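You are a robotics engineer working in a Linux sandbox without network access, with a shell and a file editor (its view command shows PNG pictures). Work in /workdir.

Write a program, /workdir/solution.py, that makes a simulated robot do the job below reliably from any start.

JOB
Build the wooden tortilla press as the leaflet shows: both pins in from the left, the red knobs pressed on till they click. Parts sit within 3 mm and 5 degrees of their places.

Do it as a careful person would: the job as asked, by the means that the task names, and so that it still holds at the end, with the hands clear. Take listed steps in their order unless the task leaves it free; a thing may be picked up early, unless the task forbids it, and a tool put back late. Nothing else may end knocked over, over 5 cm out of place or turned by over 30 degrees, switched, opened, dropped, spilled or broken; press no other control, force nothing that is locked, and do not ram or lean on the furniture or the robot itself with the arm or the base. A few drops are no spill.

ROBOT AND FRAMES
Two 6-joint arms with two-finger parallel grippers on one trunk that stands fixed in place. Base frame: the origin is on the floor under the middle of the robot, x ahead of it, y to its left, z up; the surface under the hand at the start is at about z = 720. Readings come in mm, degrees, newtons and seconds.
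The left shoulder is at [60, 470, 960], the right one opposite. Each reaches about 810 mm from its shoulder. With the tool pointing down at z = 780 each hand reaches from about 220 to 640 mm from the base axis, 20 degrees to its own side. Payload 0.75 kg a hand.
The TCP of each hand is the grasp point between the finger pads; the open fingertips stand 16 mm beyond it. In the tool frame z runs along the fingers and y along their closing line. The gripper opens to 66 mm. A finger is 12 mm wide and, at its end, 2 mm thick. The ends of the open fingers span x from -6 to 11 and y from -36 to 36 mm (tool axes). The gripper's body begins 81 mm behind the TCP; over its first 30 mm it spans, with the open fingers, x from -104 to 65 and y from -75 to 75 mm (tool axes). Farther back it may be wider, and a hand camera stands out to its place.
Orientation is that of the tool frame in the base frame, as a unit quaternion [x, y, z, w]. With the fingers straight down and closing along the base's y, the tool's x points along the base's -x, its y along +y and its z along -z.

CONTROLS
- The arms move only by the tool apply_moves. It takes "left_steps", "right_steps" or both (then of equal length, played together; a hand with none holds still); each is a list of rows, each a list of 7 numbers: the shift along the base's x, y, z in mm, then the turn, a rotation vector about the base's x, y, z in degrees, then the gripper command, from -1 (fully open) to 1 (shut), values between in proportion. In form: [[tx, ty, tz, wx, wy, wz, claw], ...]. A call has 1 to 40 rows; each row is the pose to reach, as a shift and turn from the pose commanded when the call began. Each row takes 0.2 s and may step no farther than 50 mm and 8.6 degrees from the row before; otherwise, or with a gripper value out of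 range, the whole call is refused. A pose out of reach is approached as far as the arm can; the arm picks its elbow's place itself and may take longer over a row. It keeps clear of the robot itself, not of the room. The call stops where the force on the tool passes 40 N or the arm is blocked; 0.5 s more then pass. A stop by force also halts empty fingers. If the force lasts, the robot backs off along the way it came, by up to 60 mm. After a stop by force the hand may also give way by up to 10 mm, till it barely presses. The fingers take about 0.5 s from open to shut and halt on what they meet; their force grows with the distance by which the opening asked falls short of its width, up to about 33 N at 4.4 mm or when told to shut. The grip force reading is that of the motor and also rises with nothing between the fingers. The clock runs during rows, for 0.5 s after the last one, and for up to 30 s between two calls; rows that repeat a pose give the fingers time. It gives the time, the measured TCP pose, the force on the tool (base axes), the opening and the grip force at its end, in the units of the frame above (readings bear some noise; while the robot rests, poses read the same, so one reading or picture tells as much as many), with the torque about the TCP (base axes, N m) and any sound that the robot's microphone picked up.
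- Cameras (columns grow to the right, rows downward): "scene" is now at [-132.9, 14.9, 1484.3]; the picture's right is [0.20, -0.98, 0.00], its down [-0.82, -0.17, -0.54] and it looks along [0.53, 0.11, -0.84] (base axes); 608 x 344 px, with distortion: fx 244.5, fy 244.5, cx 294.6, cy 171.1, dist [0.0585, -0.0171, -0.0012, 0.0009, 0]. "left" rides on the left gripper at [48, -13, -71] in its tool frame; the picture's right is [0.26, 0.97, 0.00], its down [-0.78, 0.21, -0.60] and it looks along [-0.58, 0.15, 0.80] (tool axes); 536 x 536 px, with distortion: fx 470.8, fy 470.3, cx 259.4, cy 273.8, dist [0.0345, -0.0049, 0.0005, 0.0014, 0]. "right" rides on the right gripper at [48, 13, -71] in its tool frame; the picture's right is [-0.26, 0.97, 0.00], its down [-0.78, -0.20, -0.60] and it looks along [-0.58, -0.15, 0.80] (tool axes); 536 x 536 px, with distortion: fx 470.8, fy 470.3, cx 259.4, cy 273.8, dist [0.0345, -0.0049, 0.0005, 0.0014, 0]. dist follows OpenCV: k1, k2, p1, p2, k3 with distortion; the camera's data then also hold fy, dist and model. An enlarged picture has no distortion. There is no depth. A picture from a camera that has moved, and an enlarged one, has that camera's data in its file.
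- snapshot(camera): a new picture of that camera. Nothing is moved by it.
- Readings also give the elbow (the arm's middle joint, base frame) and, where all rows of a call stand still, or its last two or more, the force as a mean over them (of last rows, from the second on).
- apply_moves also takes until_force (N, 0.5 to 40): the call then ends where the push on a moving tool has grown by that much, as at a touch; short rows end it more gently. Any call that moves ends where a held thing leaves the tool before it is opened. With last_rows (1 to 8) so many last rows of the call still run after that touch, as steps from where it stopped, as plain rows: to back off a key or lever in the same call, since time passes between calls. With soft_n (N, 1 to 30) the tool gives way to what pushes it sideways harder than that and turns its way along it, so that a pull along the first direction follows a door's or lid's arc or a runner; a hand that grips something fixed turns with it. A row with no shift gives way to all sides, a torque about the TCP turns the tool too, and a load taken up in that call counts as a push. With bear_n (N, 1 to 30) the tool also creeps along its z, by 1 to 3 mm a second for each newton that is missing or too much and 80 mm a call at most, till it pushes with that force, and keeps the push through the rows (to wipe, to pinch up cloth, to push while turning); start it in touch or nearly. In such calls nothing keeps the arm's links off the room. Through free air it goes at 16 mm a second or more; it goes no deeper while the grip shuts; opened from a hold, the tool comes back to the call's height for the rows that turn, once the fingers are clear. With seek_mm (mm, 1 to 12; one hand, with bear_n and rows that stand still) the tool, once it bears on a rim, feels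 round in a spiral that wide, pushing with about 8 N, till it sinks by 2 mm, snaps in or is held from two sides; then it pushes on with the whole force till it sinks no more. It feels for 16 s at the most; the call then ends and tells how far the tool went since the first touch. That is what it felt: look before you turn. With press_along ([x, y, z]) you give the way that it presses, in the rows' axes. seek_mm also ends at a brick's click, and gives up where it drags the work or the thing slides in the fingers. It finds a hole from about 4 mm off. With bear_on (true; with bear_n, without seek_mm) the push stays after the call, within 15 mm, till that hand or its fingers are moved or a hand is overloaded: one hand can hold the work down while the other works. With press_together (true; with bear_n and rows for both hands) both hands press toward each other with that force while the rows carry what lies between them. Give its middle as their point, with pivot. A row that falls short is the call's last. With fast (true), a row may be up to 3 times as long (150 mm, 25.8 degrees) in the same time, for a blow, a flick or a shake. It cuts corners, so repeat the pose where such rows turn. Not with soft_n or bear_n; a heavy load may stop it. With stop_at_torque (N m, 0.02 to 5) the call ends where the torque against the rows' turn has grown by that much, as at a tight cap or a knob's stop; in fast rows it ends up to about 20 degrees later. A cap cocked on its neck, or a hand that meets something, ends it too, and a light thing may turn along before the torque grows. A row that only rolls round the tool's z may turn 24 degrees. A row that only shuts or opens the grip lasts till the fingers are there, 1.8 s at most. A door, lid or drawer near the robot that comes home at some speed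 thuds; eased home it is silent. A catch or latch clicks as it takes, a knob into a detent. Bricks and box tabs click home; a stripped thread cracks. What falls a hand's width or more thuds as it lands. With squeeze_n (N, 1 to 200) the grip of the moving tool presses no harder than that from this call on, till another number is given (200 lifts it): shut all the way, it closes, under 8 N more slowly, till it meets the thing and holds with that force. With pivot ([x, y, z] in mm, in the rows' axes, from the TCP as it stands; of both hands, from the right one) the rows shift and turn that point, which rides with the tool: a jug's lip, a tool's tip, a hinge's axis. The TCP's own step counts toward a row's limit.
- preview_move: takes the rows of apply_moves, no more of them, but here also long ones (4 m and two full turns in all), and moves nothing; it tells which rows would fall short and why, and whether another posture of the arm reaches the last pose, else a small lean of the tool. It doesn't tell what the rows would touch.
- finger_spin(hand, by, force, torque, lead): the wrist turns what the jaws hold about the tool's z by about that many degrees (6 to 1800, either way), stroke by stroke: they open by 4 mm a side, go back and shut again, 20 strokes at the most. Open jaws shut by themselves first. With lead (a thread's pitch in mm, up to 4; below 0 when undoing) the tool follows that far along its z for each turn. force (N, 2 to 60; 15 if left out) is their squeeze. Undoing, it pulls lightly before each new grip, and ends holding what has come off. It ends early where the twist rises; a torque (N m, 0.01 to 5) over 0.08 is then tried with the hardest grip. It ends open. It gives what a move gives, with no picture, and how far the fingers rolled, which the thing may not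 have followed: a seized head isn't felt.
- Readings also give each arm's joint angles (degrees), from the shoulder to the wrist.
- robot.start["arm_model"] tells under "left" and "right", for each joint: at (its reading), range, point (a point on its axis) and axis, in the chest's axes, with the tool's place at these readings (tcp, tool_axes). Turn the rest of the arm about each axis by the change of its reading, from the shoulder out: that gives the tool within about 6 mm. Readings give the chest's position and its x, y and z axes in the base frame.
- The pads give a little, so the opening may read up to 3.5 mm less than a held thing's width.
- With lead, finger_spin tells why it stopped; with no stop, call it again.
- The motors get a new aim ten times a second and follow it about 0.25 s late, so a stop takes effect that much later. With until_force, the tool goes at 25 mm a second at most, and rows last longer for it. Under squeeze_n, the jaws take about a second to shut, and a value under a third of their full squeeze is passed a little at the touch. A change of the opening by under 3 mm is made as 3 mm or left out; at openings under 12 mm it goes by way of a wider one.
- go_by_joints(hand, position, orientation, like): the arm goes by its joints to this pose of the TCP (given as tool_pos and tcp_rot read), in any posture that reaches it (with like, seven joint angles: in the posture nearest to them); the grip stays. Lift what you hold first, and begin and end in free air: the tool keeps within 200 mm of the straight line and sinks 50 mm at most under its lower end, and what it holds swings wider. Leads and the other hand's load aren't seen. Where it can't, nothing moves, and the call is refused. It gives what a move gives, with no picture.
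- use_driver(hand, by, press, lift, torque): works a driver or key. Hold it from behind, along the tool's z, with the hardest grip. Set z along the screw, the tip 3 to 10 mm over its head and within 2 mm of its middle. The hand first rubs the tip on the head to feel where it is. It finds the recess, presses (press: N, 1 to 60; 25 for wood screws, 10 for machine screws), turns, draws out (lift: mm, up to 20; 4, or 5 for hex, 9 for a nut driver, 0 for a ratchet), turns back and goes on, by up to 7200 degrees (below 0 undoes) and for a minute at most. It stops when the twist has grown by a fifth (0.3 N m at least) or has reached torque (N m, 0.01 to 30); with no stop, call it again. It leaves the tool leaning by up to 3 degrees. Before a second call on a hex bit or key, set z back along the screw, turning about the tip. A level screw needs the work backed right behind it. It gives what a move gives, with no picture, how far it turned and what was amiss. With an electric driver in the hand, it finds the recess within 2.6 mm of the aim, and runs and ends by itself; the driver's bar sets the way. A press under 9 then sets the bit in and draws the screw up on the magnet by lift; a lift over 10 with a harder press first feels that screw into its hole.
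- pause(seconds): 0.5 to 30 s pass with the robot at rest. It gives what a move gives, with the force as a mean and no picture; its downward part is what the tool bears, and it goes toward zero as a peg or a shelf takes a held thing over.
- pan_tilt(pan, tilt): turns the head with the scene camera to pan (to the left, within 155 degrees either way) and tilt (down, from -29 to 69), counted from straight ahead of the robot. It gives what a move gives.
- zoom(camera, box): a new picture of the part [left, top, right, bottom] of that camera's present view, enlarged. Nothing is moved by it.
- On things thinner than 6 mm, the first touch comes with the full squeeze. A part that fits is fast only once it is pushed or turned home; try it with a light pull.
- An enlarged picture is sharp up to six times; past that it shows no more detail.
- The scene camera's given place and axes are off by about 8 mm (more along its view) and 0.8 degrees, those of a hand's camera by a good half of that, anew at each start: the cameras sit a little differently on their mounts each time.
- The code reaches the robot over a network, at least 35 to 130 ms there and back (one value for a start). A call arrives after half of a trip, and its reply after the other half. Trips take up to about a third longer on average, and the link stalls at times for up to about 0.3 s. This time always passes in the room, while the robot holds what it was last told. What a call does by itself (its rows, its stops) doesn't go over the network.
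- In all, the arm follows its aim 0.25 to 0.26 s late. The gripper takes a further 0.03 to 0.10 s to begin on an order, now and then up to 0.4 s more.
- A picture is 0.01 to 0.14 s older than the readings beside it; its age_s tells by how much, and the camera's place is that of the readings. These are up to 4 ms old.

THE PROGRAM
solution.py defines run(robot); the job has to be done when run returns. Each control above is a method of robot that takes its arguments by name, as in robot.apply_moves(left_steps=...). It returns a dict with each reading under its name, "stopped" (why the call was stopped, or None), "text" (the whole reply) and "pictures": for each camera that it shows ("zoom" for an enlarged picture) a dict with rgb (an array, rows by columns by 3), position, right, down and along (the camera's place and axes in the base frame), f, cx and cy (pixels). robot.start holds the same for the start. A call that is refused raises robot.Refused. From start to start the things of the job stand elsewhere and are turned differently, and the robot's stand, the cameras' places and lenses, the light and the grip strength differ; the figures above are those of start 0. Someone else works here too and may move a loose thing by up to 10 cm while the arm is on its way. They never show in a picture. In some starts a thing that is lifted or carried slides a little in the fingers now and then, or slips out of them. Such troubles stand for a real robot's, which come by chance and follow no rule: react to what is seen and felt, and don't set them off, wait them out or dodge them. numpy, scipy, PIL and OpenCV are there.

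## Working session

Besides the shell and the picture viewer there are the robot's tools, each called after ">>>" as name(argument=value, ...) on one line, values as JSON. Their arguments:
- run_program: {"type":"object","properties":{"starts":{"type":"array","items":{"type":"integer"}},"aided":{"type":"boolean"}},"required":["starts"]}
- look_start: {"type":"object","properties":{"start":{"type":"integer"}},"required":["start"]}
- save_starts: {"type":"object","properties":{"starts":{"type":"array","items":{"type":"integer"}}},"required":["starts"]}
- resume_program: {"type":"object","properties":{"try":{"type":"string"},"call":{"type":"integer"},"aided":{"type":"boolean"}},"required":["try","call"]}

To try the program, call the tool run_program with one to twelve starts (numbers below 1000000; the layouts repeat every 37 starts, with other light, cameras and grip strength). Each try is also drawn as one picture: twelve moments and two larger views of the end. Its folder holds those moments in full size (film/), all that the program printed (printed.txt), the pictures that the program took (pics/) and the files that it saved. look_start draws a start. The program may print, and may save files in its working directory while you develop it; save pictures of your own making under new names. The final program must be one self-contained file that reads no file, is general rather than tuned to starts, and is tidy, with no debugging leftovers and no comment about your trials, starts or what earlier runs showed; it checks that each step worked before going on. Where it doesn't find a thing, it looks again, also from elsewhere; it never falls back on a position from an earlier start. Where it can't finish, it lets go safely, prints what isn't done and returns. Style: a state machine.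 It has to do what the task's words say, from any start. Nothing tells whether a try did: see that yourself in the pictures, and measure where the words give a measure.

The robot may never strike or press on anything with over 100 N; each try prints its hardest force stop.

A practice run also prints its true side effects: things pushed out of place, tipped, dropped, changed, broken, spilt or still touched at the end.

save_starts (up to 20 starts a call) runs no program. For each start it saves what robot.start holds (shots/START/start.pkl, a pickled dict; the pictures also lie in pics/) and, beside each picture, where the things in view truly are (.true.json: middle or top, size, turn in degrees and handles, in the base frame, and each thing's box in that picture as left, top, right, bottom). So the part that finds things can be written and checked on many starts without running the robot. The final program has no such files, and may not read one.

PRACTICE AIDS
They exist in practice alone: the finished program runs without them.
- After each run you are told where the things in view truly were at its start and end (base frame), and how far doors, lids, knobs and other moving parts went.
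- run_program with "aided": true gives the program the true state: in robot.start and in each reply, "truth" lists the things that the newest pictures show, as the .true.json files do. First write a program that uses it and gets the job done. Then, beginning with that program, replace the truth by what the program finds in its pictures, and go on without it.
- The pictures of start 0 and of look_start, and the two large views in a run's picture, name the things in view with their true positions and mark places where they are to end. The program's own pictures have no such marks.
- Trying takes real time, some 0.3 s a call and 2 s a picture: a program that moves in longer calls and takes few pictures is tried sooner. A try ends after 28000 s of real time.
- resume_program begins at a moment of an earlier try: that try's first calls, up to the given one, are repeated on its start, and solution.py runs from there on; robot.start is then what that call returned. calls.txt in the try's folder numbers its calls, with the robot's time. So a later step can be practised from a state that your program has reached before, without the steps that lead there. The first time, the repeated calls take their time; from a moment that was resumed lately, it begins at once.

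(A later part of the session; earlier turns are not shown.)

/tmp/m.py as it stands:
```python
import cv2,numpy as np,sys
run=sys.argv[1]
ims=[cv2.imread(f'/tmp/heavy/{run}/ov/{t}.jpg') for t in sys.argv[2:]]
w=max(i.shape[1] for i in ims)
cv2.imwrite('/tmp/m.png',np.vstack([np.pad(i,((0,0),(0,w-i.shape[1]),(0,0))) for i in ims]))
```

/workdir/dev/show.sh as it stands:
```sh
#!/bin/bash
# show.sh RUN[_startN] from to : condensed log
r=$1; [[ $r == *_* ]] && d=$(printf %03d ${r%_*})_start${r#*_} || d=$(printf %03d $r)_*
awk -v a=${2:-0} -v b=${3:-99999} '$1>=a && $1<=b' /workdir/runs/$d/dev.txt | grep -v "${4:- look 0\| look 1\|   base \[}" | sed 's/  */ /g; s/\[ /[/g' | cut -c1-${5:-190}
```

View /tmp/m.png

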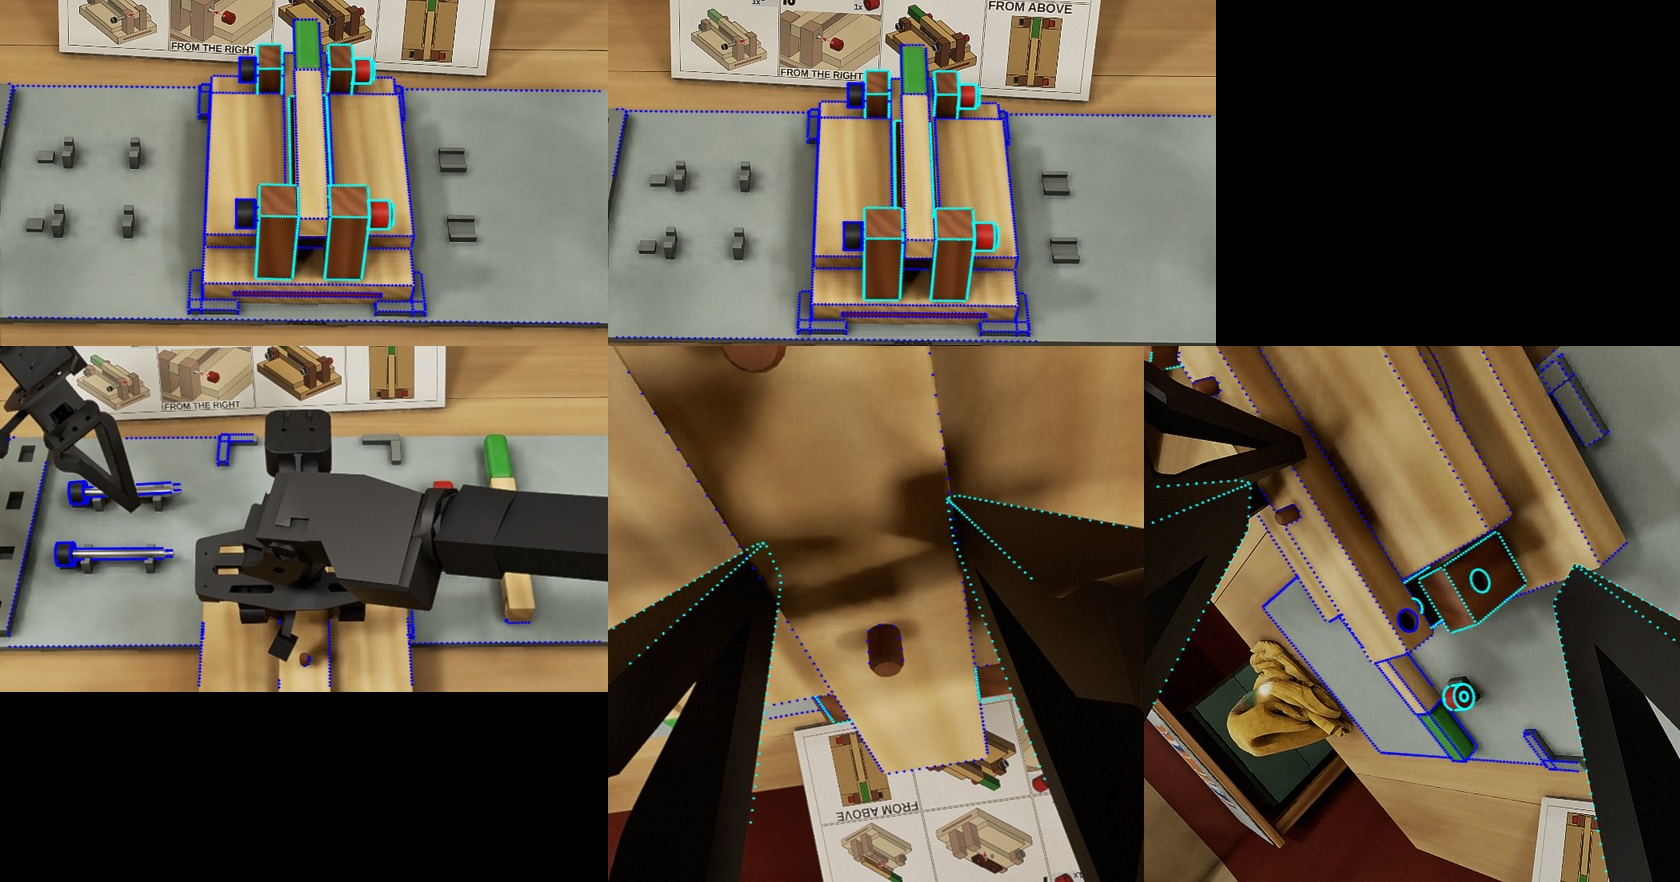

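```bash
cd /workdir; sed -n 95,364p src/c_vision.py; grep -n "def look" -A22 src/e_robot.py
```

```text
                                   * band(value, 0.06, 0.8, 0.06)),
                "red": lambda: band(hue, -20, 12, 6) * band(saturation, 0.5, 2, 0.1) * band(value, 0.25, 2, 0.1),
                "pale": lambda: band(hue, 27, 65, 6) * band(saturation, 0.12, 2, 0.06),
                "green": lambda: band(hue, 85, 160, 10) * band(saturation, 0.3, 2, 0.1),
                "dark": lambda: (band(value / np.percentile(value, 75), -1, 0.66, 0.12)
                                 * band(saturation, -1, 0.55, 0.1)),
                "black": lambda: band(value, -1, 0.3, 0.1)}[colour]()
        column, row = np.moveaxis((pixels + 0.5).astype(int), -1, 0)
        return self.maps[colour][row.clip(0, self.size[1] - 1), column.clip(0, self.size[0] - 1)]

    def align(self, points, normals, doubt):
        """The small rigid motion, within the covariance `doubt`, that lays the samples best on edges."""
        middle, every = points.mean(axis=0), max(1, len(points) // 220)
        points, normals = points[::every], normals[::every]
        slopes = self.slopes(points, normals) @ twist_map(pose(middle))
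        metric, prior, random = slopes.T @ slopes / len(points), np.linalg.inv(doubt), np.random.default_rng(0)
        count = int(np.clip(40 * np.sqrt(np.linalg.det(np.eye(6) + doubt @ metric / 4)), 200, 12000))
        guesses = np.vstack([np.zeros(6), random.multivariate_normal(np.zeros(6), 1.7 * doubt, count)])
        for shrink, scatter in ((0.35 if count > 3000 else 0.5, 3.5), (0.5, 2.0), (0.7, 1.2), (1.0, 0.7), (1.0, 0.7)):
            merit = -0.002 * np.sum(guesses @ prior * guesses, axis=1)
            for part in np.array_split(np.arange(len(guesses)), len(guesses) // 1000 + 1):
                shifts, turns = guesses[part, None, :3], guesses[part, None, 3:] * DEGREE
                pixels = self.project(points + shifts + np.cross(turns, points - middle))
                merit[part] += np.mean(self.inside(pixels, 0) * (self.outlines(pixels, normals, shrink) - 0.15), axis=1)
            best = guesses[np.argsort(-merit)[:max(6, len(guesses) // 60)]]
            near = np.linalg.inv(prior + metric / scatter**2 * 3)
            steps = random.multivariate_normal(np.zeros(6), (near + near.T) / 2, 40 * len(best))
            guesses = np.vstack([best, best.repeat(40, axis=0) + steps])
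        return pose(middle + best[0, :3], best[0, 3:]) @ pose(-middle)


# ------------------------------------------------------------------------------------------------ what is believed

def spread(shift, turn):
    """Standard deviations of a pose, each of the two parts given as one number or three."""
    return np.r_[np.broadcast_to(shift, 3), np.broadcast_to(turn, 3)].astype(float)


class Body:
    """A frame that rides on a parent frame, with a shape or without. Its six errors are in its own axes."""

    errors = 6

    def __init__(self, kind=None, parent=None, local=np.eye(4)):
        self.kind, self.parent, self.local, self.slot = kind, parent, local, None
        self.known = True

    @property
    def pose(self):
        return self.local if self.parent is None else self.parent.pose @ self.local

    @property
    def at(self):
        return self.pose[:3, 3]

    def motion(self, size):
        """The twist that each of the filter's errors gives this frame."""
        G = np.zeros((6, size)) if self.parent is None else self.parent.motion(size)
        if self.slot is not None:
            G[:, self.slot] = twist_map(self.pose)
        return G

    def nudge(self, by):
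        self.local = self.local @ pose(by[:3], by[3:])

    @property
    def middle(self):
        return carry(self.pose, SHAPES[self.kind].middle)

    @property
    def root(self):
        return self if self.parent is None else self.parent.root

    def rides_on(self, other):
        return self is other or (self.parent is not None and self.parent.rides_on(other))


class Linkage(Body):
    """The tool's pose by an arm's joints, whose errors are the joints' offsets, their sag and the shoulder's place."""

    errors = 12
    SPREAD = np.array([1.5, 1.5, 1.5, 2.2, 2.2, 2.2, 0.8, 0.8, 0.8, 2, 2, 2])

    def __init__(self, side):
        super().__init__()
        self.side, self.local, self.q, self.cached = side, np.zeros(12), np.zeros(6), (None, None)

    def solve(self, q):
        """The true tool pose at these readings, and its twist for each error."""
        frames, axes, tool = links(self.side, q)
        loads = np.cross(tool[:3, 3] - frames[:, :3, 3], -Z)
        bends = np.zeros((6, 9))
        bends[:, :6] = np.eye(6)
        bends[[1, 2, 4], [6, 7, 8]] = np.sum(loads * axes, axis=1)[[1, 2, 4]] / (500, 300, 150)
        frames, axes, tool = links(self.side, q + bends @ self.local[:9])
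        twists = np.vstack([np.cross(frames[:, :3, 3], axes).T, axes.T]) * DEGREE
        return shifted(tool, self.local[9:]), np.hstack([twists @ bends, np.eye(6, 3)])

    def solved(self):
        key = self.q.tobytes() + self.local.tobytes()
        if key != self.cached[0]:
            self.cached = (key, self.solve(self.q))
        return self.cached[1]

    @property
    def pose(self):
        return self.solved()[0]

    def motion(self, size):
        G = np.zeros((6, size))
        G[:, self.slot] = self.solved()[1]
        return G

    def nudge(self, by):
        self.local = self.local + by


class Belief:
    """A Kalman filter over the errors of all bodies, updated with the edges found in pictures."""

    def __init__(self):
        self.bodies, self.cov = [], np.zeros((0, 0))

    def add(self, body, deviations=None):
        self.bodies.append(body)
        if deviations is not None:
            body.slot = slice(len(self.cov), len(self.cov) + body.errors)
            self.cov = np.pad(self.cov, (0, body.errors))
            self.loosen(body, deviations)
        return body

    def loosen(self, body, deviations, frame=None):
        """Adds to the doubt about a body, in its own axes or in those of a frame."""
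        root = np.diag(deviations)
        if frame is not None:
            root = np.linalg.solve(twist_map(body.pose), twist_map(frame) * deviations)
        self.cov[body.slot, body.slot] += root @ root.T

    def fade(self, body, share, deviations):
        """Keeps only a share of what is known about an error that wanders about zero."""
        body.local = blend(np.eye(4), body.local, share)
        self.cov[body.slot] *= share
        self.cov[:, body.slot] *= share
        self.loosen(body, deviations * np.sqrt(1 - share**2))

    def put(self, body, parent, T, deviations, frame=None):
        """Starts afresh with a body, at the pose T and riding on the parent."""
        body.parent, body.local, body.known = parent, inv(parent.pose) @ T, True
        self.cov[body.slot], self.cov[:, body.slot] = 0, 0
        self.loosen(body, deviations, frame)

    def save(self):
        return [(body.parent, body.local, body.known) for body in self.bodies], self.cov.copy()

    def restore(self, saved):
        for body, state in zip(self.bodies, saved[0]):
            body.parent, body.local, body.known = state
        self.cov = saved[1].copy()

    def doubt(self, body, other, point):
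        """Covariance of the shift (mm) of a point of a body, and of its turn (degrees), against another body."""
        G = np.linalg.solve(twist_map(pose(point)), body.motion(len(self.cov)) - other.motion(len(self.cov)))
        return G @ self.cov @ G.T

    def solids(self, without=()):
        return [body for body in self.bodies if body.kind and body.known and body not in without]

    def hidden(self, view, points):
        """Which points other bodies hide in a view. The robot's parts are modelled roughly and get a margin."""
        hidden = np.zeros(len(points), bool)
        for body in self.solids():
            back = inv(body.pose)
            margin = {"finger": 1.0, "knuckle": 1.5, "left": 3.0, "right": 3.0, "forearm": 5.0}.get(body.kind, 0.0)
            eye = carry(back, view.pose[:3, 3])
            if not margin or SHAPES[body.kind].gap(eye[None]) > margin:
                hidden |= SHAPES[body.kind].hides(eye, carry(back, points), margin)
        return hidden

    def visible(self, view, bodies):
        """For each body the indices of the edge samples that the view should show."""
        facing = {}
        for body in bodies:
            if body.kind == "finger" and body.parent is not view.camera.parent:
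                continue
            points, chosen = SHAPES[body.kind].contour(carry(inv(body.pose), view.pose[:3, 3]))
            points = carry(body.pose, points)
            ahead = carry(inv(view.pose), points)[:, 2] > 30
            chosen = np.flatnonzero(chosen & ahead & view.inside(view.project(points)))
            facing[body] = (chosen, points[chosen])
        if not facing:
            return {}
        hidden = self.hidden(view, np.vstack([points for _, points in facing.values()]))
        hidden = dict(zip(facing, np.split(hidden, np.cumsum([len(chosen) for chosen, _ in facing.values()])[:-1])))
        shown = {body: chosen if body.kind == "finger" else chosen[~hidden[body]]
                 for body, (chosen, _) in facing.items()}
        return {body: chosen for body, chosen in shown.items() if len(chosen) >= 6}

    @staticmethod
    def samples(view, body, chosen):
        shape, T = SHAPES[body.kind], body.pose
        points = carry(T, shape.contour(carry(inv(T), view.pose[:3, 3]))[0][chosen])
        return points, view.project(points), view.normals(points, shape.tangents[chosen] @ T[:3, :3].T)

    def rough_alignment(self, view, shown, scope):
        """A coarse match of the whole picture; what rides in a hand or is much in doubt is matched by itself."""
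        groups, motions = {}, {}
        for body in shown:
            leader = body
            while leader.parent is not None and (leader.slot is None or np.diag(self.cov)[leader.slot].max() < 2):
                leader = leader.parent
            if body.kind != "finger":
                groups.setdefault(leader, []).append(body)
        for group in groups.values():
            points, _, normals = map(np.vstack, zip(*(self.samples(view, body, shown[body]) for body in group)))
            doubt = self.doubt(max(group, key=lambda body: len(shown[body])), view.camera, points.mean(axis=0))
            motion = view.align(points, normals, scope**2 * doubt + np.diag(spread(0.6, 0.2) ** 2))
            motions.update(dict.fromkeys(group, motion))
        return motions

    def evidence(self, view, body, chosen, reach, motion=None):
        """The information that a view holds on a body's twist against the camera, and the share of edges found."""
        points, pixels, normals = self.samples(view, body, chosen)
        shape, middle = SHAPES[body.kind], points.mean(axis=0)
        start = pixels if motion is None else view.project(carry(motion, points))
        offsets, trust = view.edges(start, normals, shape.ridges[chosen], reach)
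        scale = view.scale(middle)
        noise = np.hypot(0.6, 0.15 * scale)
        density = min(1.0, shape.step * scale / 4)
        weights = trust / (1 + (offsets / max(reach / 3, noise)) ** 2) ** 2 * density / noise**2
        slopes = view.slopes(points, normals)
        information = slopes.T @ (slopes * weights[:, None])
        pull = slopes.T @ (weights * (offsets + np.sum((start - pixels) * normals, axis=1)))
        # However many samples there are, the model and the lens allow only so much precision.
        floor = twist_map(pose(middle)) * spread(0.12, 0.12 / DEGREE / max(length(points - middle).mean(), 5))
        temper = np.linalg.inv(np.eye(6) + information @ floor @ floor.T)
        return temper @ information, temper @ pull, np.mean(trust * (np.abs(offsets) < 1.2 * noise + 0.4))

    def fit(self, views, bodies, scopes=(1.0,)):
        """Fits all errors to the views, after coarse matches within these shares of the doubt.

        Gives, for each view and body, the count of samples and the share of them that was found.
        """
        size = len(self.cov)
        prior, moved = np.linalg.inv(self.cov), np.zeros(size)
        shown, found = {}, {}
        for turn, reach in enumerate((4, 5, 4) * len(scopes) + (3, 2.5, 2, 2)):
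            information, pull, found = prior.copy(), -prior @ moved, {}
            scope = scopes[turn // 3] if turn % 3 == 0 and turn // 3 < len(scopes) else 0
            for view in views:
                view.pose = view.camera.pose
                if turn == 0 or turn % 3 == 1:
                    shown[view] = self.visible(view, bodies)
                motions = self.rough_alignment(view, shown[view], scope) if scope else {}
                for body, chosen in shown[view].items():
                    local, drive, share = self.evidence(view, body, chosen, reach, motions.get(body))
                    G = body.motion(size) - view.camera.motion(size)
                    information += G.T @ local @ G
                    pull += G.T @ drive
                    found[view, body] = (len(chosen), share)
            step = np.linalg.solve(information, pull)
            moved += step
            for body in self.bodies:
                if body.slot is not None:
                    body.nudge(step[body.slot])
        cov = np.linalg.inv(information)
        self.cov = (cov + cov.T) / 2
        for view in views:
            view.pose = view.camera.pose
        return found

424:    def look(self, views, bodies):
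425-        """Updates the belief with the views. Gives the share of edges found for each body and all that ride on it.
426-
427-        Bodies that are not where they should be are left out of the update; those out of sight are not listed.
428-        """
429-        saved, shares = self.belief.save(), {}
430-        bodies = [body for body in bodies if body.known]
431-        for _ in range(3):
432-            found = self.belief.fit(views, bodies) if bodies else {}
433-            for body in bodies:
434-                counts = np.reshape([result for (_, other), result in found.items() if other.rides_on(body)], (-1, 2))
435-                if counts[:, 0].sum() >= 15:
436-                    shares[body] = float(np.average(counts[:, 1], weights=counts[:, 0]))
437-            missing = [body for body in bodies if shares.get(body, 1) < 0.25]
438-            if not missing:
439-                break
440-            bodies = [body for body in bodies if body not in missing]
441-            self.belief.restore(saved)
442-        return shares
443-
444-    def fit_camera_mount(self, arm, view):
445-        """Finds how the camera sits on the hand, from the open fingers in its view."""
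446-        saved = self.belief.save()
```

```bash
cd /workdir; grep -l "is not where it was put" runs/*/dev.txt | while read f; do grep "TROUBLE the .* is not where" $f | head -2 | sed "s|^|$(basename $(dirname $f)) |" | cut -c1-100; done; ls /tmp/heavy | tr '\n' ' '; df -h /tmp | tail -1
```

```text
034_start45 1113  1720   TROUBLE the bar is not where it was put
037_start84  529   819   TROUBLE the bar is not where it was put
040_start113  858  1368   TROUBLE the bar is not where it was put
040_start34  538   835   TROUBLE the lever is not where it was put
040_start93  213   334   TROUBLE the block is not where it was put
002_start1 003_start1 004_start1 005_start1 006_start12 007_start2 008_start1 009_start1 010_start1 011_start1 012_start1 013_start1 014_start1 015_start1 016_start1 017_start1 018_start1 019_start1 020_start1 021_start1 022_start1 023_start1 024_start1 025_start1 026_start2 026_start3 027_start0 027_start10 027_start11 027_start12 027_start2 027_start3 027_start4 027_start5 027_start6 027_start7 027_start8 027_start9 028_start10 028_start5 029_start0 029_start10 029_start11 029_start12 029_start13 029_start18 029_start2 029_start3 029_start5 029_start6 030_start0 030_start11 030_start12 030_start18 030_start2 030_start3 030_start43 030_start44 030_start47 030_start5 030_start52 030_start53 031_start11 032_start11 032_start13 032_start14 032_start17 032_start19 032_start37 032_start39 032_start41 032_start42 032_start49 032_start8 032_start9 033_start15 033_start3 033_start44 033_start45 033_start47 033_start51 033_start53 033_start56 033_start76 033_start78 033_start79 033_start86 034_start44 034_start45 034_start53 034_start78 034_start79 035_start20 035_start21 035_start22 035_start23 035_start24 035_start25 035_start26 035_start27 035_start28 035_start29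 036_start20 037_start57 037_start62 037_start74 037_start75 037_start77 037_start82 037_start84 037_start85 037_start87 037_start88 037_start91 037_start92 038_start85 039_start84 040_start113 040_start30 040_start31 040_start32 040_start33 040_start34 040_start35 040_start36 040_start80 040_start83 040_start89 040_start93 /dev/vda        252G   18G   64G  22% /
```

```bash
cd /workdir; dev/show.sh 40_34 520 560 "zzzz" 200 | head -60; ls /tmp/heavy/040_start34/ov | sed -n '/^05[3-6]/p' | tr '\n' ' '
```

```text
 520 805 ===== mate lever pin 1 cpu 213
 522 805 look 0522_087 board 0.91 base 0.88 lid 0.95 lever 0.67 knob 0.92 knob 0.92 block 0.94 block 1.00 bar 1.00 pin 0.79 pin 0.82 finger 0.83 finger 0.94 | l 0.4/0.1 r 0.0/0.0 cpu 0.7
 522 805 base [-162.8 1.2 32.8] [0.1 -6.7 -0.3] ends [[-278.8, 1.9, -8.9], [-40.4, 0.5, 19.0]]
 522 805 watch True nose [303.2 182.8 -77.2] ang 2.0 sd [0.5 0.3 0.6 0.3 0.7 0.3] F [0. -1.3 -10.6] gap 20.8
 523 818 travel r [264.5 -88.8 867.2] miss 2.1 0.4 q [38. 19. 126. 87. 52. -16.]
 526 818 look 0526_088 board 0.93 base 0.91 lid 0.95 lever 0.81 knob 0.98 knob 0.88 post 0.91 post 0.91 block 0.94 block 0.98 bar 0.90 pin 0.77 pin 0.82 finger 0.78 finger 0.95 | l 0.2/0.1 r 1.0/0.4 c
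 526 818 base [-162.5 1.3 32.8] [0.1 -6.7 -0.3] ends [[-278.5, 2.1, -9.0], [-40.1, 0.6, 19.0]]
 529 825 settle r 2 calls miss [0.5 0.5 0.5] ang 0.7 F [-4.9 -3.7 -2. ]
 532 825 look 0532_089 board 0.93 base 0.92 lid 0.96 lever 0.80 knob 0.98 knob 0.87 post 0.92 post 0.90 block 0.93 block 0.98 bar 0.99 pin 0.74 pin 0.81 finger 0.78 finger 0.98 | l 0.1/0.1 r 0.4/0.1 c
 532 825 base [-162.6 1.3 32.8] [0.2 -6.7 -0.4] ends [[-278.5, 2.2, -9.1], [-40.2, 0.7, 19.1]]
 534 829 press 2 calls r miss [0.2 -0.3 -0.8] F [-8.2 -6.7 5. ]
 535 833 travel l [268.4 132.1 815.5] miss 6.6 1.0 q [48. 17. 119. 34. 39. -73.]
 536 835 settle l 1 calls miss [0.9 1.4 -0.1] ang 0.2 F [1.9 -1.9 6. ]
 538 835 look 0538_090 board 0.86 base 0.86 lid 0.91 lever 0.50 knob 0.88 post 0.92 post 0.89 block 0.86 block 0.98 bar 0.99 pin 0.78 pin 0.72 finger 0.81 finger 0.94 | l 0.9/0.4 r 0.1/0.0 cpu 0.7
 538 835 ! look_at_base the lever is not where it was put
 538 835 ! watch the lever is not where it was put
 538 835 TROUBLE the lever is not where it was put
 540 840 ===== take_stock lever pin 1 cpu 226
 541 845 travel l [328. 471.1 978.3] miss 4.5 1.0 q [0. -16. 119. -1. 76. -4.]
 542 850 travel r [327.9 -467.2 975.9] miss 3.3 0.9 q [-0. -16. 120. 0. 75. 1.]
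 543 850 look 0543_091 board 0.97 | l 0.0/0.0 r 0.0/0.0 cpu 0.2
 544 850 look 0544_092 board 0.88 base 0.88 lid 0.86 knob 0.75 knob 0.89 post 0.94 post 0.88 block 0.94 block 1.00 bar 0.86 pin 0.76 | l 0.0/0.0 r 0.0/0.0 cpu 0.7
 544 850 base [-162.8 1.2 32.8] [0.1 -6.8 -0.3] ends [[-278.7, 2.0, -9.2], [-40.3, 0.6, 19.2]]
 544 850 ===== next_step lever pin 1 cpu 227
 544 850 placed pressure bar [-11.3 -0.7 45.9] [-1.4 -0. 0.9] misfit [0.4 1.2 1.7]
 544 850 ===== pick lever 2 cpu 227
 545 850 look 0545_093 board 0.90 base 0.89 lid 0.89 knob 0.78 knob 0.84 post 0.98 post 0.87 block 0.95 block 1.00 bar 0.87 pin 0.75 | l 0.0/0.0 r 0.0/0.0 cpu 0.4
 545 850 base [-162.9 1.2 32.8] [0.1 -6.8 -0.4] ends [[-278.7, 2.0, -9.1], [-40.4, 0.5, 19.1]]
 546 858 travel l [262.6 36.4 983.1] miss 5.4 0.7 q [62. 21. 72. 7. 82. 26.]
 548 858 look 0548_094 board 0.86 base 0.86 lid 0.87 knob 0.72 knob 0.82 post 0.97 post 0.78 block 0.93 block 0.93 bar 0.79 pin 0.82 pin 0.69 finger 0.82 finger 0.92 | l 1.1/0.5 r 0.1/0.0 cpu 0.9
 549 878 travel l [323.3 144.9 942.2] miss 6.6 0.8 q [32. 13. 102. 42. 71. -20.]
 551 878 look 0551_095 board 0.87 base 0.87 lid 0.84 knob 0.75 knob 0.86 post 0.93 post 0.84 block 0.94 block 0.96 bar 0.80 pin 0.79 pin 0.57 finger 0.80 finger 0.94 | l 1.0/0.1 r 0.1/0.0 cpu 1.1
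 552 901 travel l [196.6 -2.8 962.7] miss 2.8 0.7 q [79. 26. 69. -11. 83. 45.]
 554 901 look 0554_096 board 0.84 base 0.84 lid 0.87 knob 0.76 knob 0.87 post 0.91 post 0.68 block 0.96 bar 1.00 pin 0.87 pin 0.70 finger 0.81 finger 0.96 | l 0.8/0.4 r 0.1/0.0 cpu 0.9
 555 924 travel l [450.8 364.8 984.1] miss 3.0 0.4 q [11. 13. 85. 8. 86. -25.]
 557 924 look 0557_097 board 0.95 base 0.90 lid 1.00 block 1.00 pin 0.64 pin 0.62 finger 0.83 finger 0.98 | l 0.9/0.1 r 0.1/0.0 cpu 0.8
 558 943 travel l [511.4 474. 947.5] miss 3.4 0.3 q [-8. 31. 66. 18. 99. -73.]
 560 943 look 0560_098 board 0.96 base 0.90 lid 1.00 block 1.00 pin 0.67 pin 0.68 finger 0.82 finger 0.98 | l 0.9/0.3 r 0.2/0.0 cpu 0.8
0532_089.jpg 0538_090.jpg 0543_091.jpg 0544_092.jpg 0545_093.jpg 0548_094.jpg 0551_095.jpg 0554_096.jpg 0557_097.jpg 0560_098.jpg 0564_099.jpg 0567_100.jpg 
```

```bash
cd /workdir; python3 /tmp/m.py 040_start34 0532_089 0538_090 0548_094 0554_096; python3 -c "
import cv2
a=cv2.imread('/tmp/m.png');print(a.shape)
h=a.shape[0]//2
import numpy as np
b=np.hstack([a[:h],a[h:2*h]]) if a.shape[1]<1200 else a
cv2.imwrite('/tmp/m.png',cv2.resize(b,None,fx=0.8,fy=0.8,interpolation=cv2.INTER_AREA))"
```

```text
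(2144, 1680, 3)
```

View /tmp/m.png

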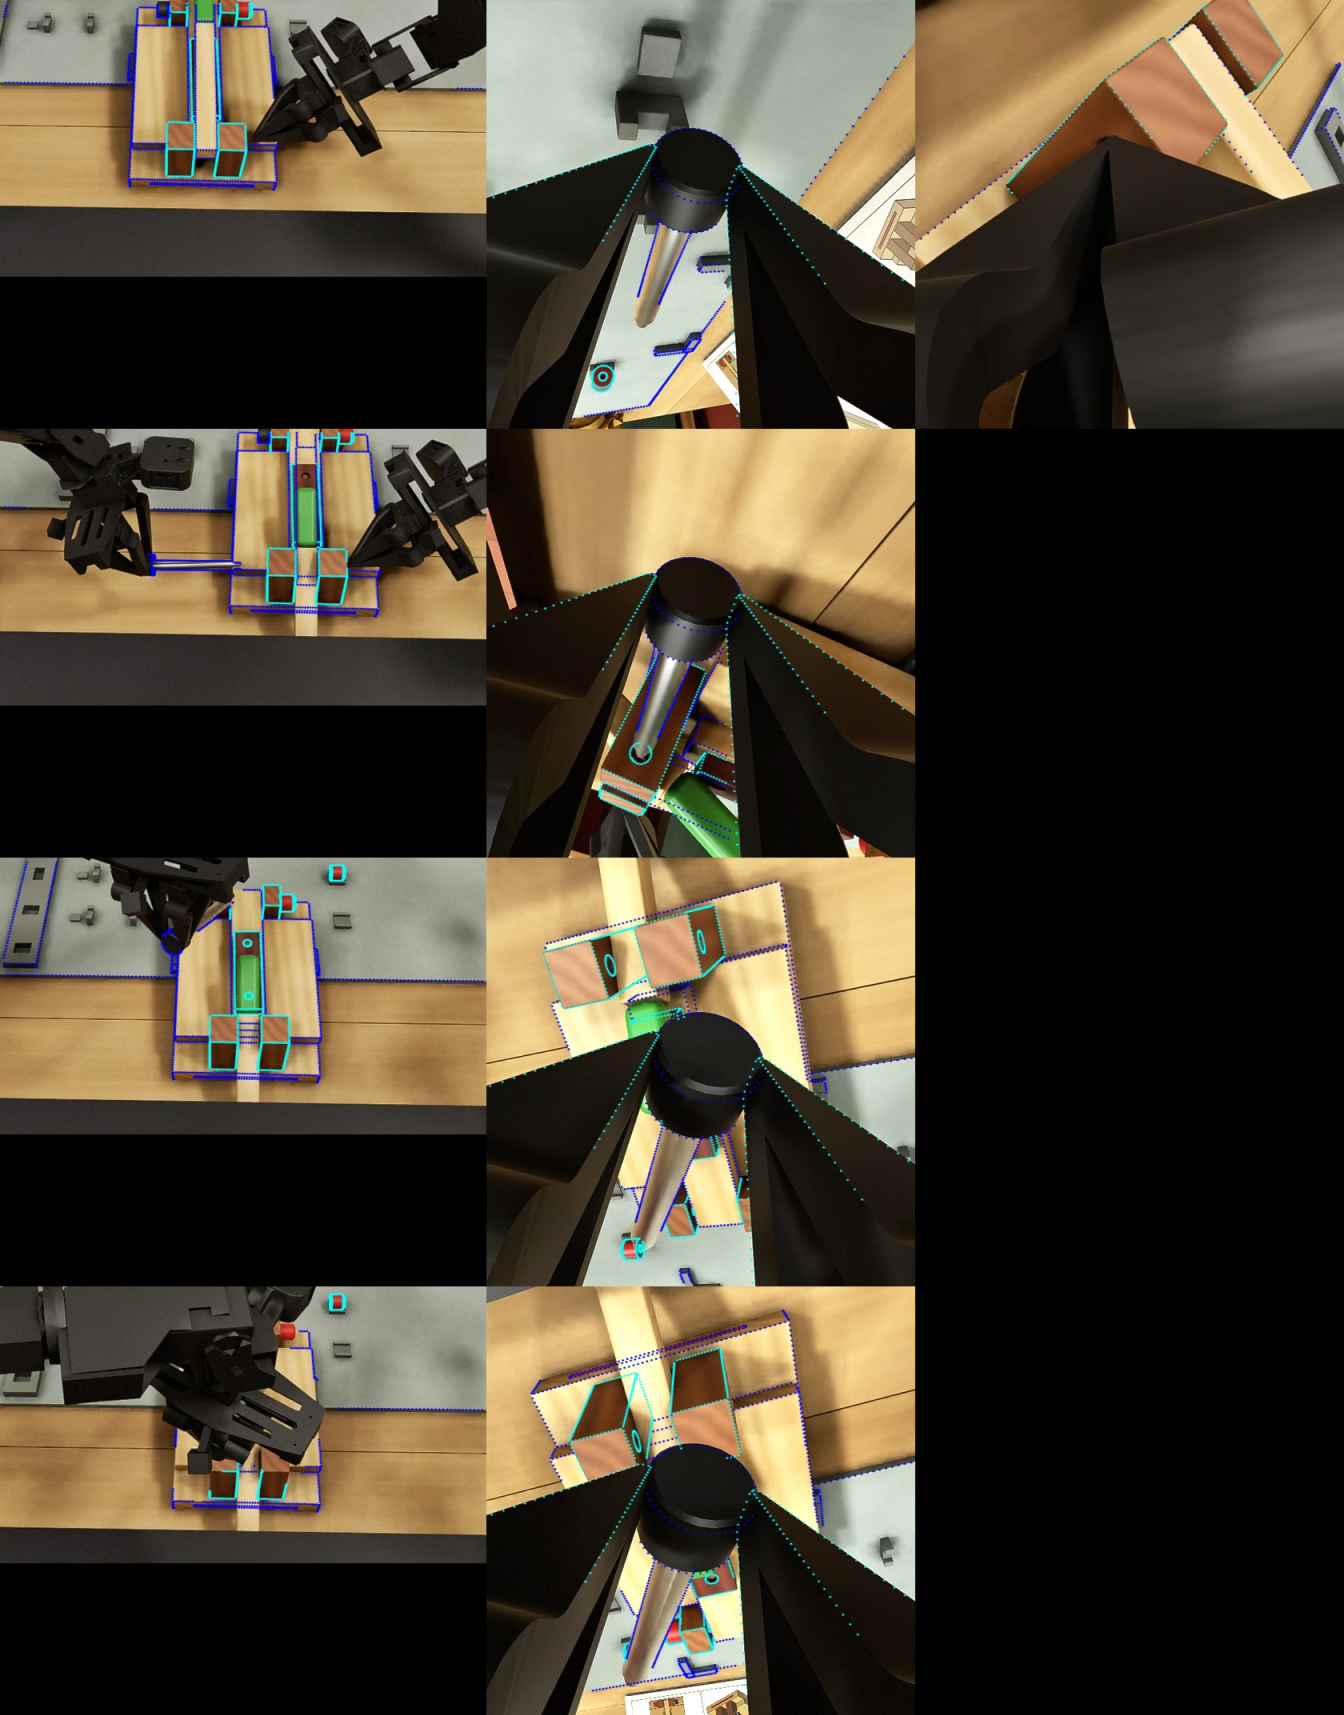

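```bash
cd /workdir; sed -n 195,424p src/e_robot.py; cat dev/t_reg.py
```

```text
        """
        commands, last, self.sense = [], self.q, np.zeros(6, int)
        torques = force @ jacobian(self.side, self.q, carry(self.pose, nose))[:3] / DEGREE / 1000
        middle = self.lead.mean(axis=1) + torques / self.STIFFNESS
        half = share * (self.lead[:, 1] - self.lead[:, 0]) / 2
        for q in path:
            self.sense = np.where(np.abs(q - last) > 0.005, np.sign(q - last), self.sense).astype(int)
            if not commands:
                commands.append(last + middle + 0.8 * self.sense * half)
            commands.append(q + middle + self.sense * half)
            last = q
        self.command = commands[-1]
        return [forward(self.side, np.clip(q, JOINT_LOW, JOINT_HIGH)) for q in commands]

    def unsettle(self, share):
        """The joints' leads change with the posture and the load."""
        drift = np.array([0.06, 0.6, 0.4, 0.08, 0.15, 0.05])
        self.lead_doubt += drift[:, None, None] ** 2 * min(share, 1) * [[1, 0.5], [0.5, 1]]

    def learn(self):
        """After a move in free air, each joint that moved has stopped where its lead just fails to move it on."""
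        for joint in np.flatnonzero(self.sense):
            way, doubt = int(self.sense[joint] > 0), self.lead_doubt[joint]
            gain = doubt[way] / (doubt[way, way] + (0.08, 0.12, 0.14, 0.25, 0.25, 0.25)[joint] ** 2)
            surprise = self.command[joint] - self.q[joint] - self.lead[joint, way]
            most = (0.5, 1.5, 1.0, 1.2, 1.2, 1.2)[joint]
            self.lead[joint] += gain * np.clip(surprise, -most, most)
            self.lead[joint].sort()
            doubt -= np.outer(gain, doubt[way])
        self.lead = np.clip(self.lead, self.LEAD - self.LEAD_RANGE, self.LEAD + self.LEAD_RANGE)
        self.unsettle(0.01)

    def rows(self, poses):
        claw = float(np.clip(1 - 2 * self.opening / WIDE_OPEN, -1, 1))
        rows = [[*map(float, T[:3, 3] - self.aim[:3, 3]), *map(float, turn_of(T @ inv(self.aim))), claw] for T in poses]
        self.aim = poses[-1]
        return rows


class Rig:
    """The robot with its belief about the room: moving, looking, and keeping the two in step."""

    def __init__(self, robot):
        self.robot, self.belief = robot, Belief()
        self.room = Body()
        self.eye = self.belief.add(Body(None, self.room), spread(8, 0.6))
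        self.belief.add(Body("platform", self.room))
        self.arms = [Arm(name, self.belief, robot.start) for name in SIDES]
        self.left, self.right = self.arms
        self.lenses = {name: {"size": picture["rgb"].shape[1::-1]}
                       | {key: picture[key] for key in ("f", "cx", "cy", "dist")}
                       for name, picture in robot.start["pictures"].items()}
        self.heard = ""

    def call(self, name, **arguments):
        reply = getattr(self.robot, name)(**arguments)
        if "left_tool_pos" in reply:
            for arm in self.arms:
                arm.read(reply)
        self.heard += reply["text"]
        return reply

    def anchor(self):
        """Makes the commanded poses known ones, which hold the arms where they are."""
        for arm in self.arms:
            q = np.clip(arm.q + arm.lead.mean(axis=1), JOINT_LOW, JOINT_HIGH)
            arm.aim, arm.sense = forward(arm.side, q), np.zeros(6, int)
            try:
                self.call("go_by_joints", hand=arm.name, like=np.insert(q, 2, 0).tolist(),
                          position=arm.aim[:3, 3].tolist(),
                          orientation=Rotation.from_matrix(arm.aim[:3, :3]).as_quat().tolist())
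            except self.robot.Refused:
                arm.aim = forward(arm.side, arm.q)  # A call that was stopped leaves the command about there.

    def send(self, plans):
        """Plays commanded poses, a list for each arm, in rows that keep to the limits. False if they were cut short."""
        count = max(map(len, plans.values()))
        rows, last = {arm: [] for arm in plans}, {arm: arm.aim for arm in plans}
        for k in range(count):
            goal = {arm: poses[min(k, len(poses) - 1)] for arm, poses in plans.items()}
            strides = [apart(last[arm], goal[arm]) for arm in plans]
            parts = 1 + int(max(max(distance / 48, angle / 8.3) for distance, angle in strides))
            for arm in plans:
                rows[arm] += [blend(last[arm], goal[arm], (part + 1) / parts) for part in range(parts)]
            last = goal
        for first in range(0, max(map(len, rows.values())), 40):
            steps = {arm.name + "_steps": arm.rows(rows[arm][first:first + 40]) for arm in plans}
            reply = self.call("apply_moves", **steps)
            if reply["stopped"] or "out of reach" in reply["text"]:
                self.anchor()
                return False
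        return True

    def move(self, paths, pushes=None):
        """Moves arms along their paths of joint angles. `pushes` gives nose, force and lead for those in touch."""
        pushes = pushes or {}
        plans = {arm: arm.commands(path, *pushes.get(arm, ())) for arm, path in paths.items()}
        done = self.send({arm: poses + poses[-1:] for arm, poses in plans.items()})
        for arm in paths:
            if done and arm not in pushes:
                arm.learn()
        return done

    def grip(self, arm, opening):
        """Opens or shuts the jaws while the arm holds still."""
        arm.opening = opening
        self.move({arm: [arm.q] * 2})

    def follow(self, arm, *poses, step=12.0):
        """Moves the tool through free air along straight lines."""
        if not self.move({arm: arm.line(*poses, step=step)}):
            raise Trouble(f"the {arm.name} hand met something")

    def settle(self, arm, T, nose=FINGERTIP, tolerance=1.0, way=0 * Z, free=True):
        """Brings a point of the tool to its place at the pose T.

        Errors along `way` count less. A tool that is not free may be in touch with something.
        """
        if apart(arm.pose, T)[0] > 12:
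            self.follow(arm, T)
        for turn in range(9 if free else 3):
            miss, slack = carry(T, nose) - carry(arm.pose, nose), (0.3 + 0.3 * tolerance) * (1 + turn / 3)
            path = arm.correction(T, nose, slack)
            wrist_rests = np.all(path[-1][3:] == arm.q[3:])
            if wrist_rests and length(miss - 0.7 * (miss @ way) * way) < tolerance * (1 + turn / 8):
                break
            if not self.move({arm: path}, None if free else {arm: ()}):
                raise Trouble(f"the {arm.name} hand met something")

    def press(self, goals, first, most, tolerance=0.8):
        """Brings noses to their places against resistance; `goals` gives each arm's pose, nose and way.

        The force added rises from `first` to `most` newtons as needed; an arm that has arrived relaxes, lest it
        creep on. Gives the distance that is still lacking.
        """
        forces, behind = dict.fromkeys(goals, first), goals
        while True:
            paths = {arm: arm.correction(T, nose, 1.5) if arm in behind else [arm.q]
                     for arm, (T, nose, _) in goals.items()}
            pushes = {arm: (nose, forces[arm] * way * (arm in behind)) for arm, (_, nose, way) in goals.items()}
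            done = self.move(paths, pushes)
            lacking = {arm: (carry(T, nose) - carry(arm.pose, nose)) @ way for arm, (T, nose, way) in goals.items()}
            behind = {arm: goal for arm, goal in goals.items() if lacking[arm] > tolerance}
            if not done or not behind or any(forces[arm] >= most for arm in behind):
                return max(lacking.values())
            for arm in behind:
                forces[arm] = min(most, forces[arm] + np.clip(0.8 * lacking[arm], 1, 4) / len(goals))

    def other(self, arm):
        return self.right if arm is self.left else self.left

    def clutter(self, without, more=(), but=None):
        """The solids, less one and less all that ride on the bodies `without`, and further pairs of kind and pose."""
        bodies = [body for body in self.belief.solids([but]) if not any(map(body.rides_on, without))]
        return Cluster([*((body.kind, body.pose) for body in bodies), *more])

    def route(self, arm, goal):
        """A path to the joint angles `goal` that stays clear of everything, over higher ground if need be."""
        hand, clutter, ends, best = arm.hand(), self.clutter([arm.tool]), (arm.q, goal), (-np.inf, None)
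        poses = [arm.pose_at(q) for q in ends]
        room = [clutter.clearance(hand, T) for T in poses]
        for lifts in ((0, 0), (40, 0), (0, 40), (40, 40), (90, 40), (40, 90), (90, 90), (160, 160), (240, 240)):
            above = [self.raised(arm, q, T, lift) for q, T, lift in zip(ends, poses, lifts) if lift]
            stops = [ends[0], *above, ends[1]]
            path = [q for a, b in zip(stops, stops[1:]) for q in arm.swing(a, b)]
            spare = np.inf
            for a, b in zip([arm.q] + path, path):
                for T in (arm.pose_at((a + b) / 2), arm.pose_at(b)):
                    need = min(20, *(gap + 0.15 * apart(T, end)[0] - 1 for gap, end in zip(room, poses)))
                    spare = min(spare, clutter.clearance(hand, T) - need)
                if spare < min(best[0], 0):
                    break
            if spare >= 0:
                return path
            best = max(best, (spare, path), key=lambda option: option[0])
        if best[0] < -15:
            raise Trouble(f"the {arm.name} hand has no clear way")
        return best[1]

    @staticmethod
    def raised(arm, q, T, lift):
        """The joint angles for a pose higher up, drawn toward the shoulder as far as the reach demands."""
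        inward = unit((shoulder(arm.side) - T[:3, 3]) * (1, 1, 0))
        for back in range(0, 200, 10):
            above = shifted(T, lift * Z + back * inward)
            if wrist_reach(arm.side, above) < 590 and (joints := arm.joints_for(above, q, 2)) is not None:
                return joints
        return q

    def travel(self, arm, T):
        """Takes the tool to a pose by a clear route."""
        goal = arm.joints_for(T)
        if goal is None:
            raise Trouble(f"a pose is out of the {arm.name} arm's reach")
        if not self.move({arm: self.route(arm, goal)}):
            raise Trouble(f"the {arm.name} hand met something on its way")

    def park(self, *arms):
        """Takes hands to their places at the sides. One that is hemmed in tries again when the other has gone."""
        for turn, arm in enumerate([*arms, *arms[:-1]]):
            try:
                if apart(arm.pose, PARK[arm.name])[0] > 40:
                    self.travel(arm, PARK[arm.name])
            except Trouble:
                if turn >= len(arms) - 1:
                    raise

    def turn_head(self, pan, tilt):
        self.call("pan_tilt", pan=pan, tilt=tilt)
        picture = self.call("zoom", camera="scene", box=[0, 0, *self.lenses["scene"]["size"]])["pictures"]["zoom"]
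        self.belief.put(self.eye, self.room, picture_pose(picture), spread(8, 0.6))

    def shoot(self, arm=None, at=None, width=np.inf):
        """A view of an arm's camera, or of the head's, enlarged till it is about `width` mm high round a point."""
        name, camera = (arm.name, arm.camera) if arm else ("scene", self.eye)
        lens = self.lenses[name]
        size = np.array(lens["size"], float)
        box, middle = size, size / 2
        if at is not None:
            local = carry(inv(camera.pose), at)
            box = size * np.clip(width * lens["f"] / local[2] / size[1], 1 / 6, 1)
            slope = local[:2] / local[2]
            middle = slope * (1 + lens["dist"][0] * slope @ slope) * lens["f"] + (lens["cx"], lens["cy"])
            middle = np.clip(middle, box / 2, size - box / 2)
        reply = self.call("zoom", camera=name, box=np.r_[middle - box / 2, middle + box / 2].round(1).tolist())
        view = View(reply["pictures"]["zoom"], camera)
        view.pose = camera.pose
        return view

    def look(self, views, bodies):
import sys
src=sys.argv[1]
code=open('/workdir/dev/sol.py').read().replace('/workdir/src/[a-y]',src+'/[a-y]')
import types; m=types.ModuleType('sol'); sys.modules['sol']=m; exec(code,m.__dict__); globals().update(m.__dict__)
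fs=[f for f in dumps('35_23','') if '/look' in f]
for f in fs[3:200:24]:
    j,views,bodies,aa,k,_=pickle.load(open(f,'rb')); sh=j.rig.look(views,bodies); out=[os.path.basename(f),j.base.pose[:3,3],sum(sh.values())]
    arm=j.arm
    if arm.held and len(views)>1:
        out+=[j.bench.find_in_hand(arm,views,sh),arm.held.at,np.array(arm.circling(FINGERTIP,Z,2)).sum(),arm.strain(arm.pose)]
        hold=[Stance(0.0,arm,j.held_grasp(),arm.held.pose,arm.pose,0.0)]; out.append(Planner(j.rig,j.bench,arm.held).staged(hold,[])[0])
    elif len(views)>1:
        p=[p for p in j.bench.parts if p.root is j.rig.room and p.parent is j.bench.board]
        if p:
            p=min(p,key=lambda p:length(p.at-arm.pose[:3,3])); p.known=False; c=p.middle; out+=[p.kind,j.bench.find(p,views,c,60),p.at]
        try: out.append(sum(j.bench.find_base(views).values()))
        except Trouble as e: out.append(e)
    out.append(np.array(j.rig.route(arm,inverse(arm.side,PARK[arm.name]))).sum())
    out.append(sum(T.sum() for T in arm.commands([arm.q+1])))
    print(*out)
```

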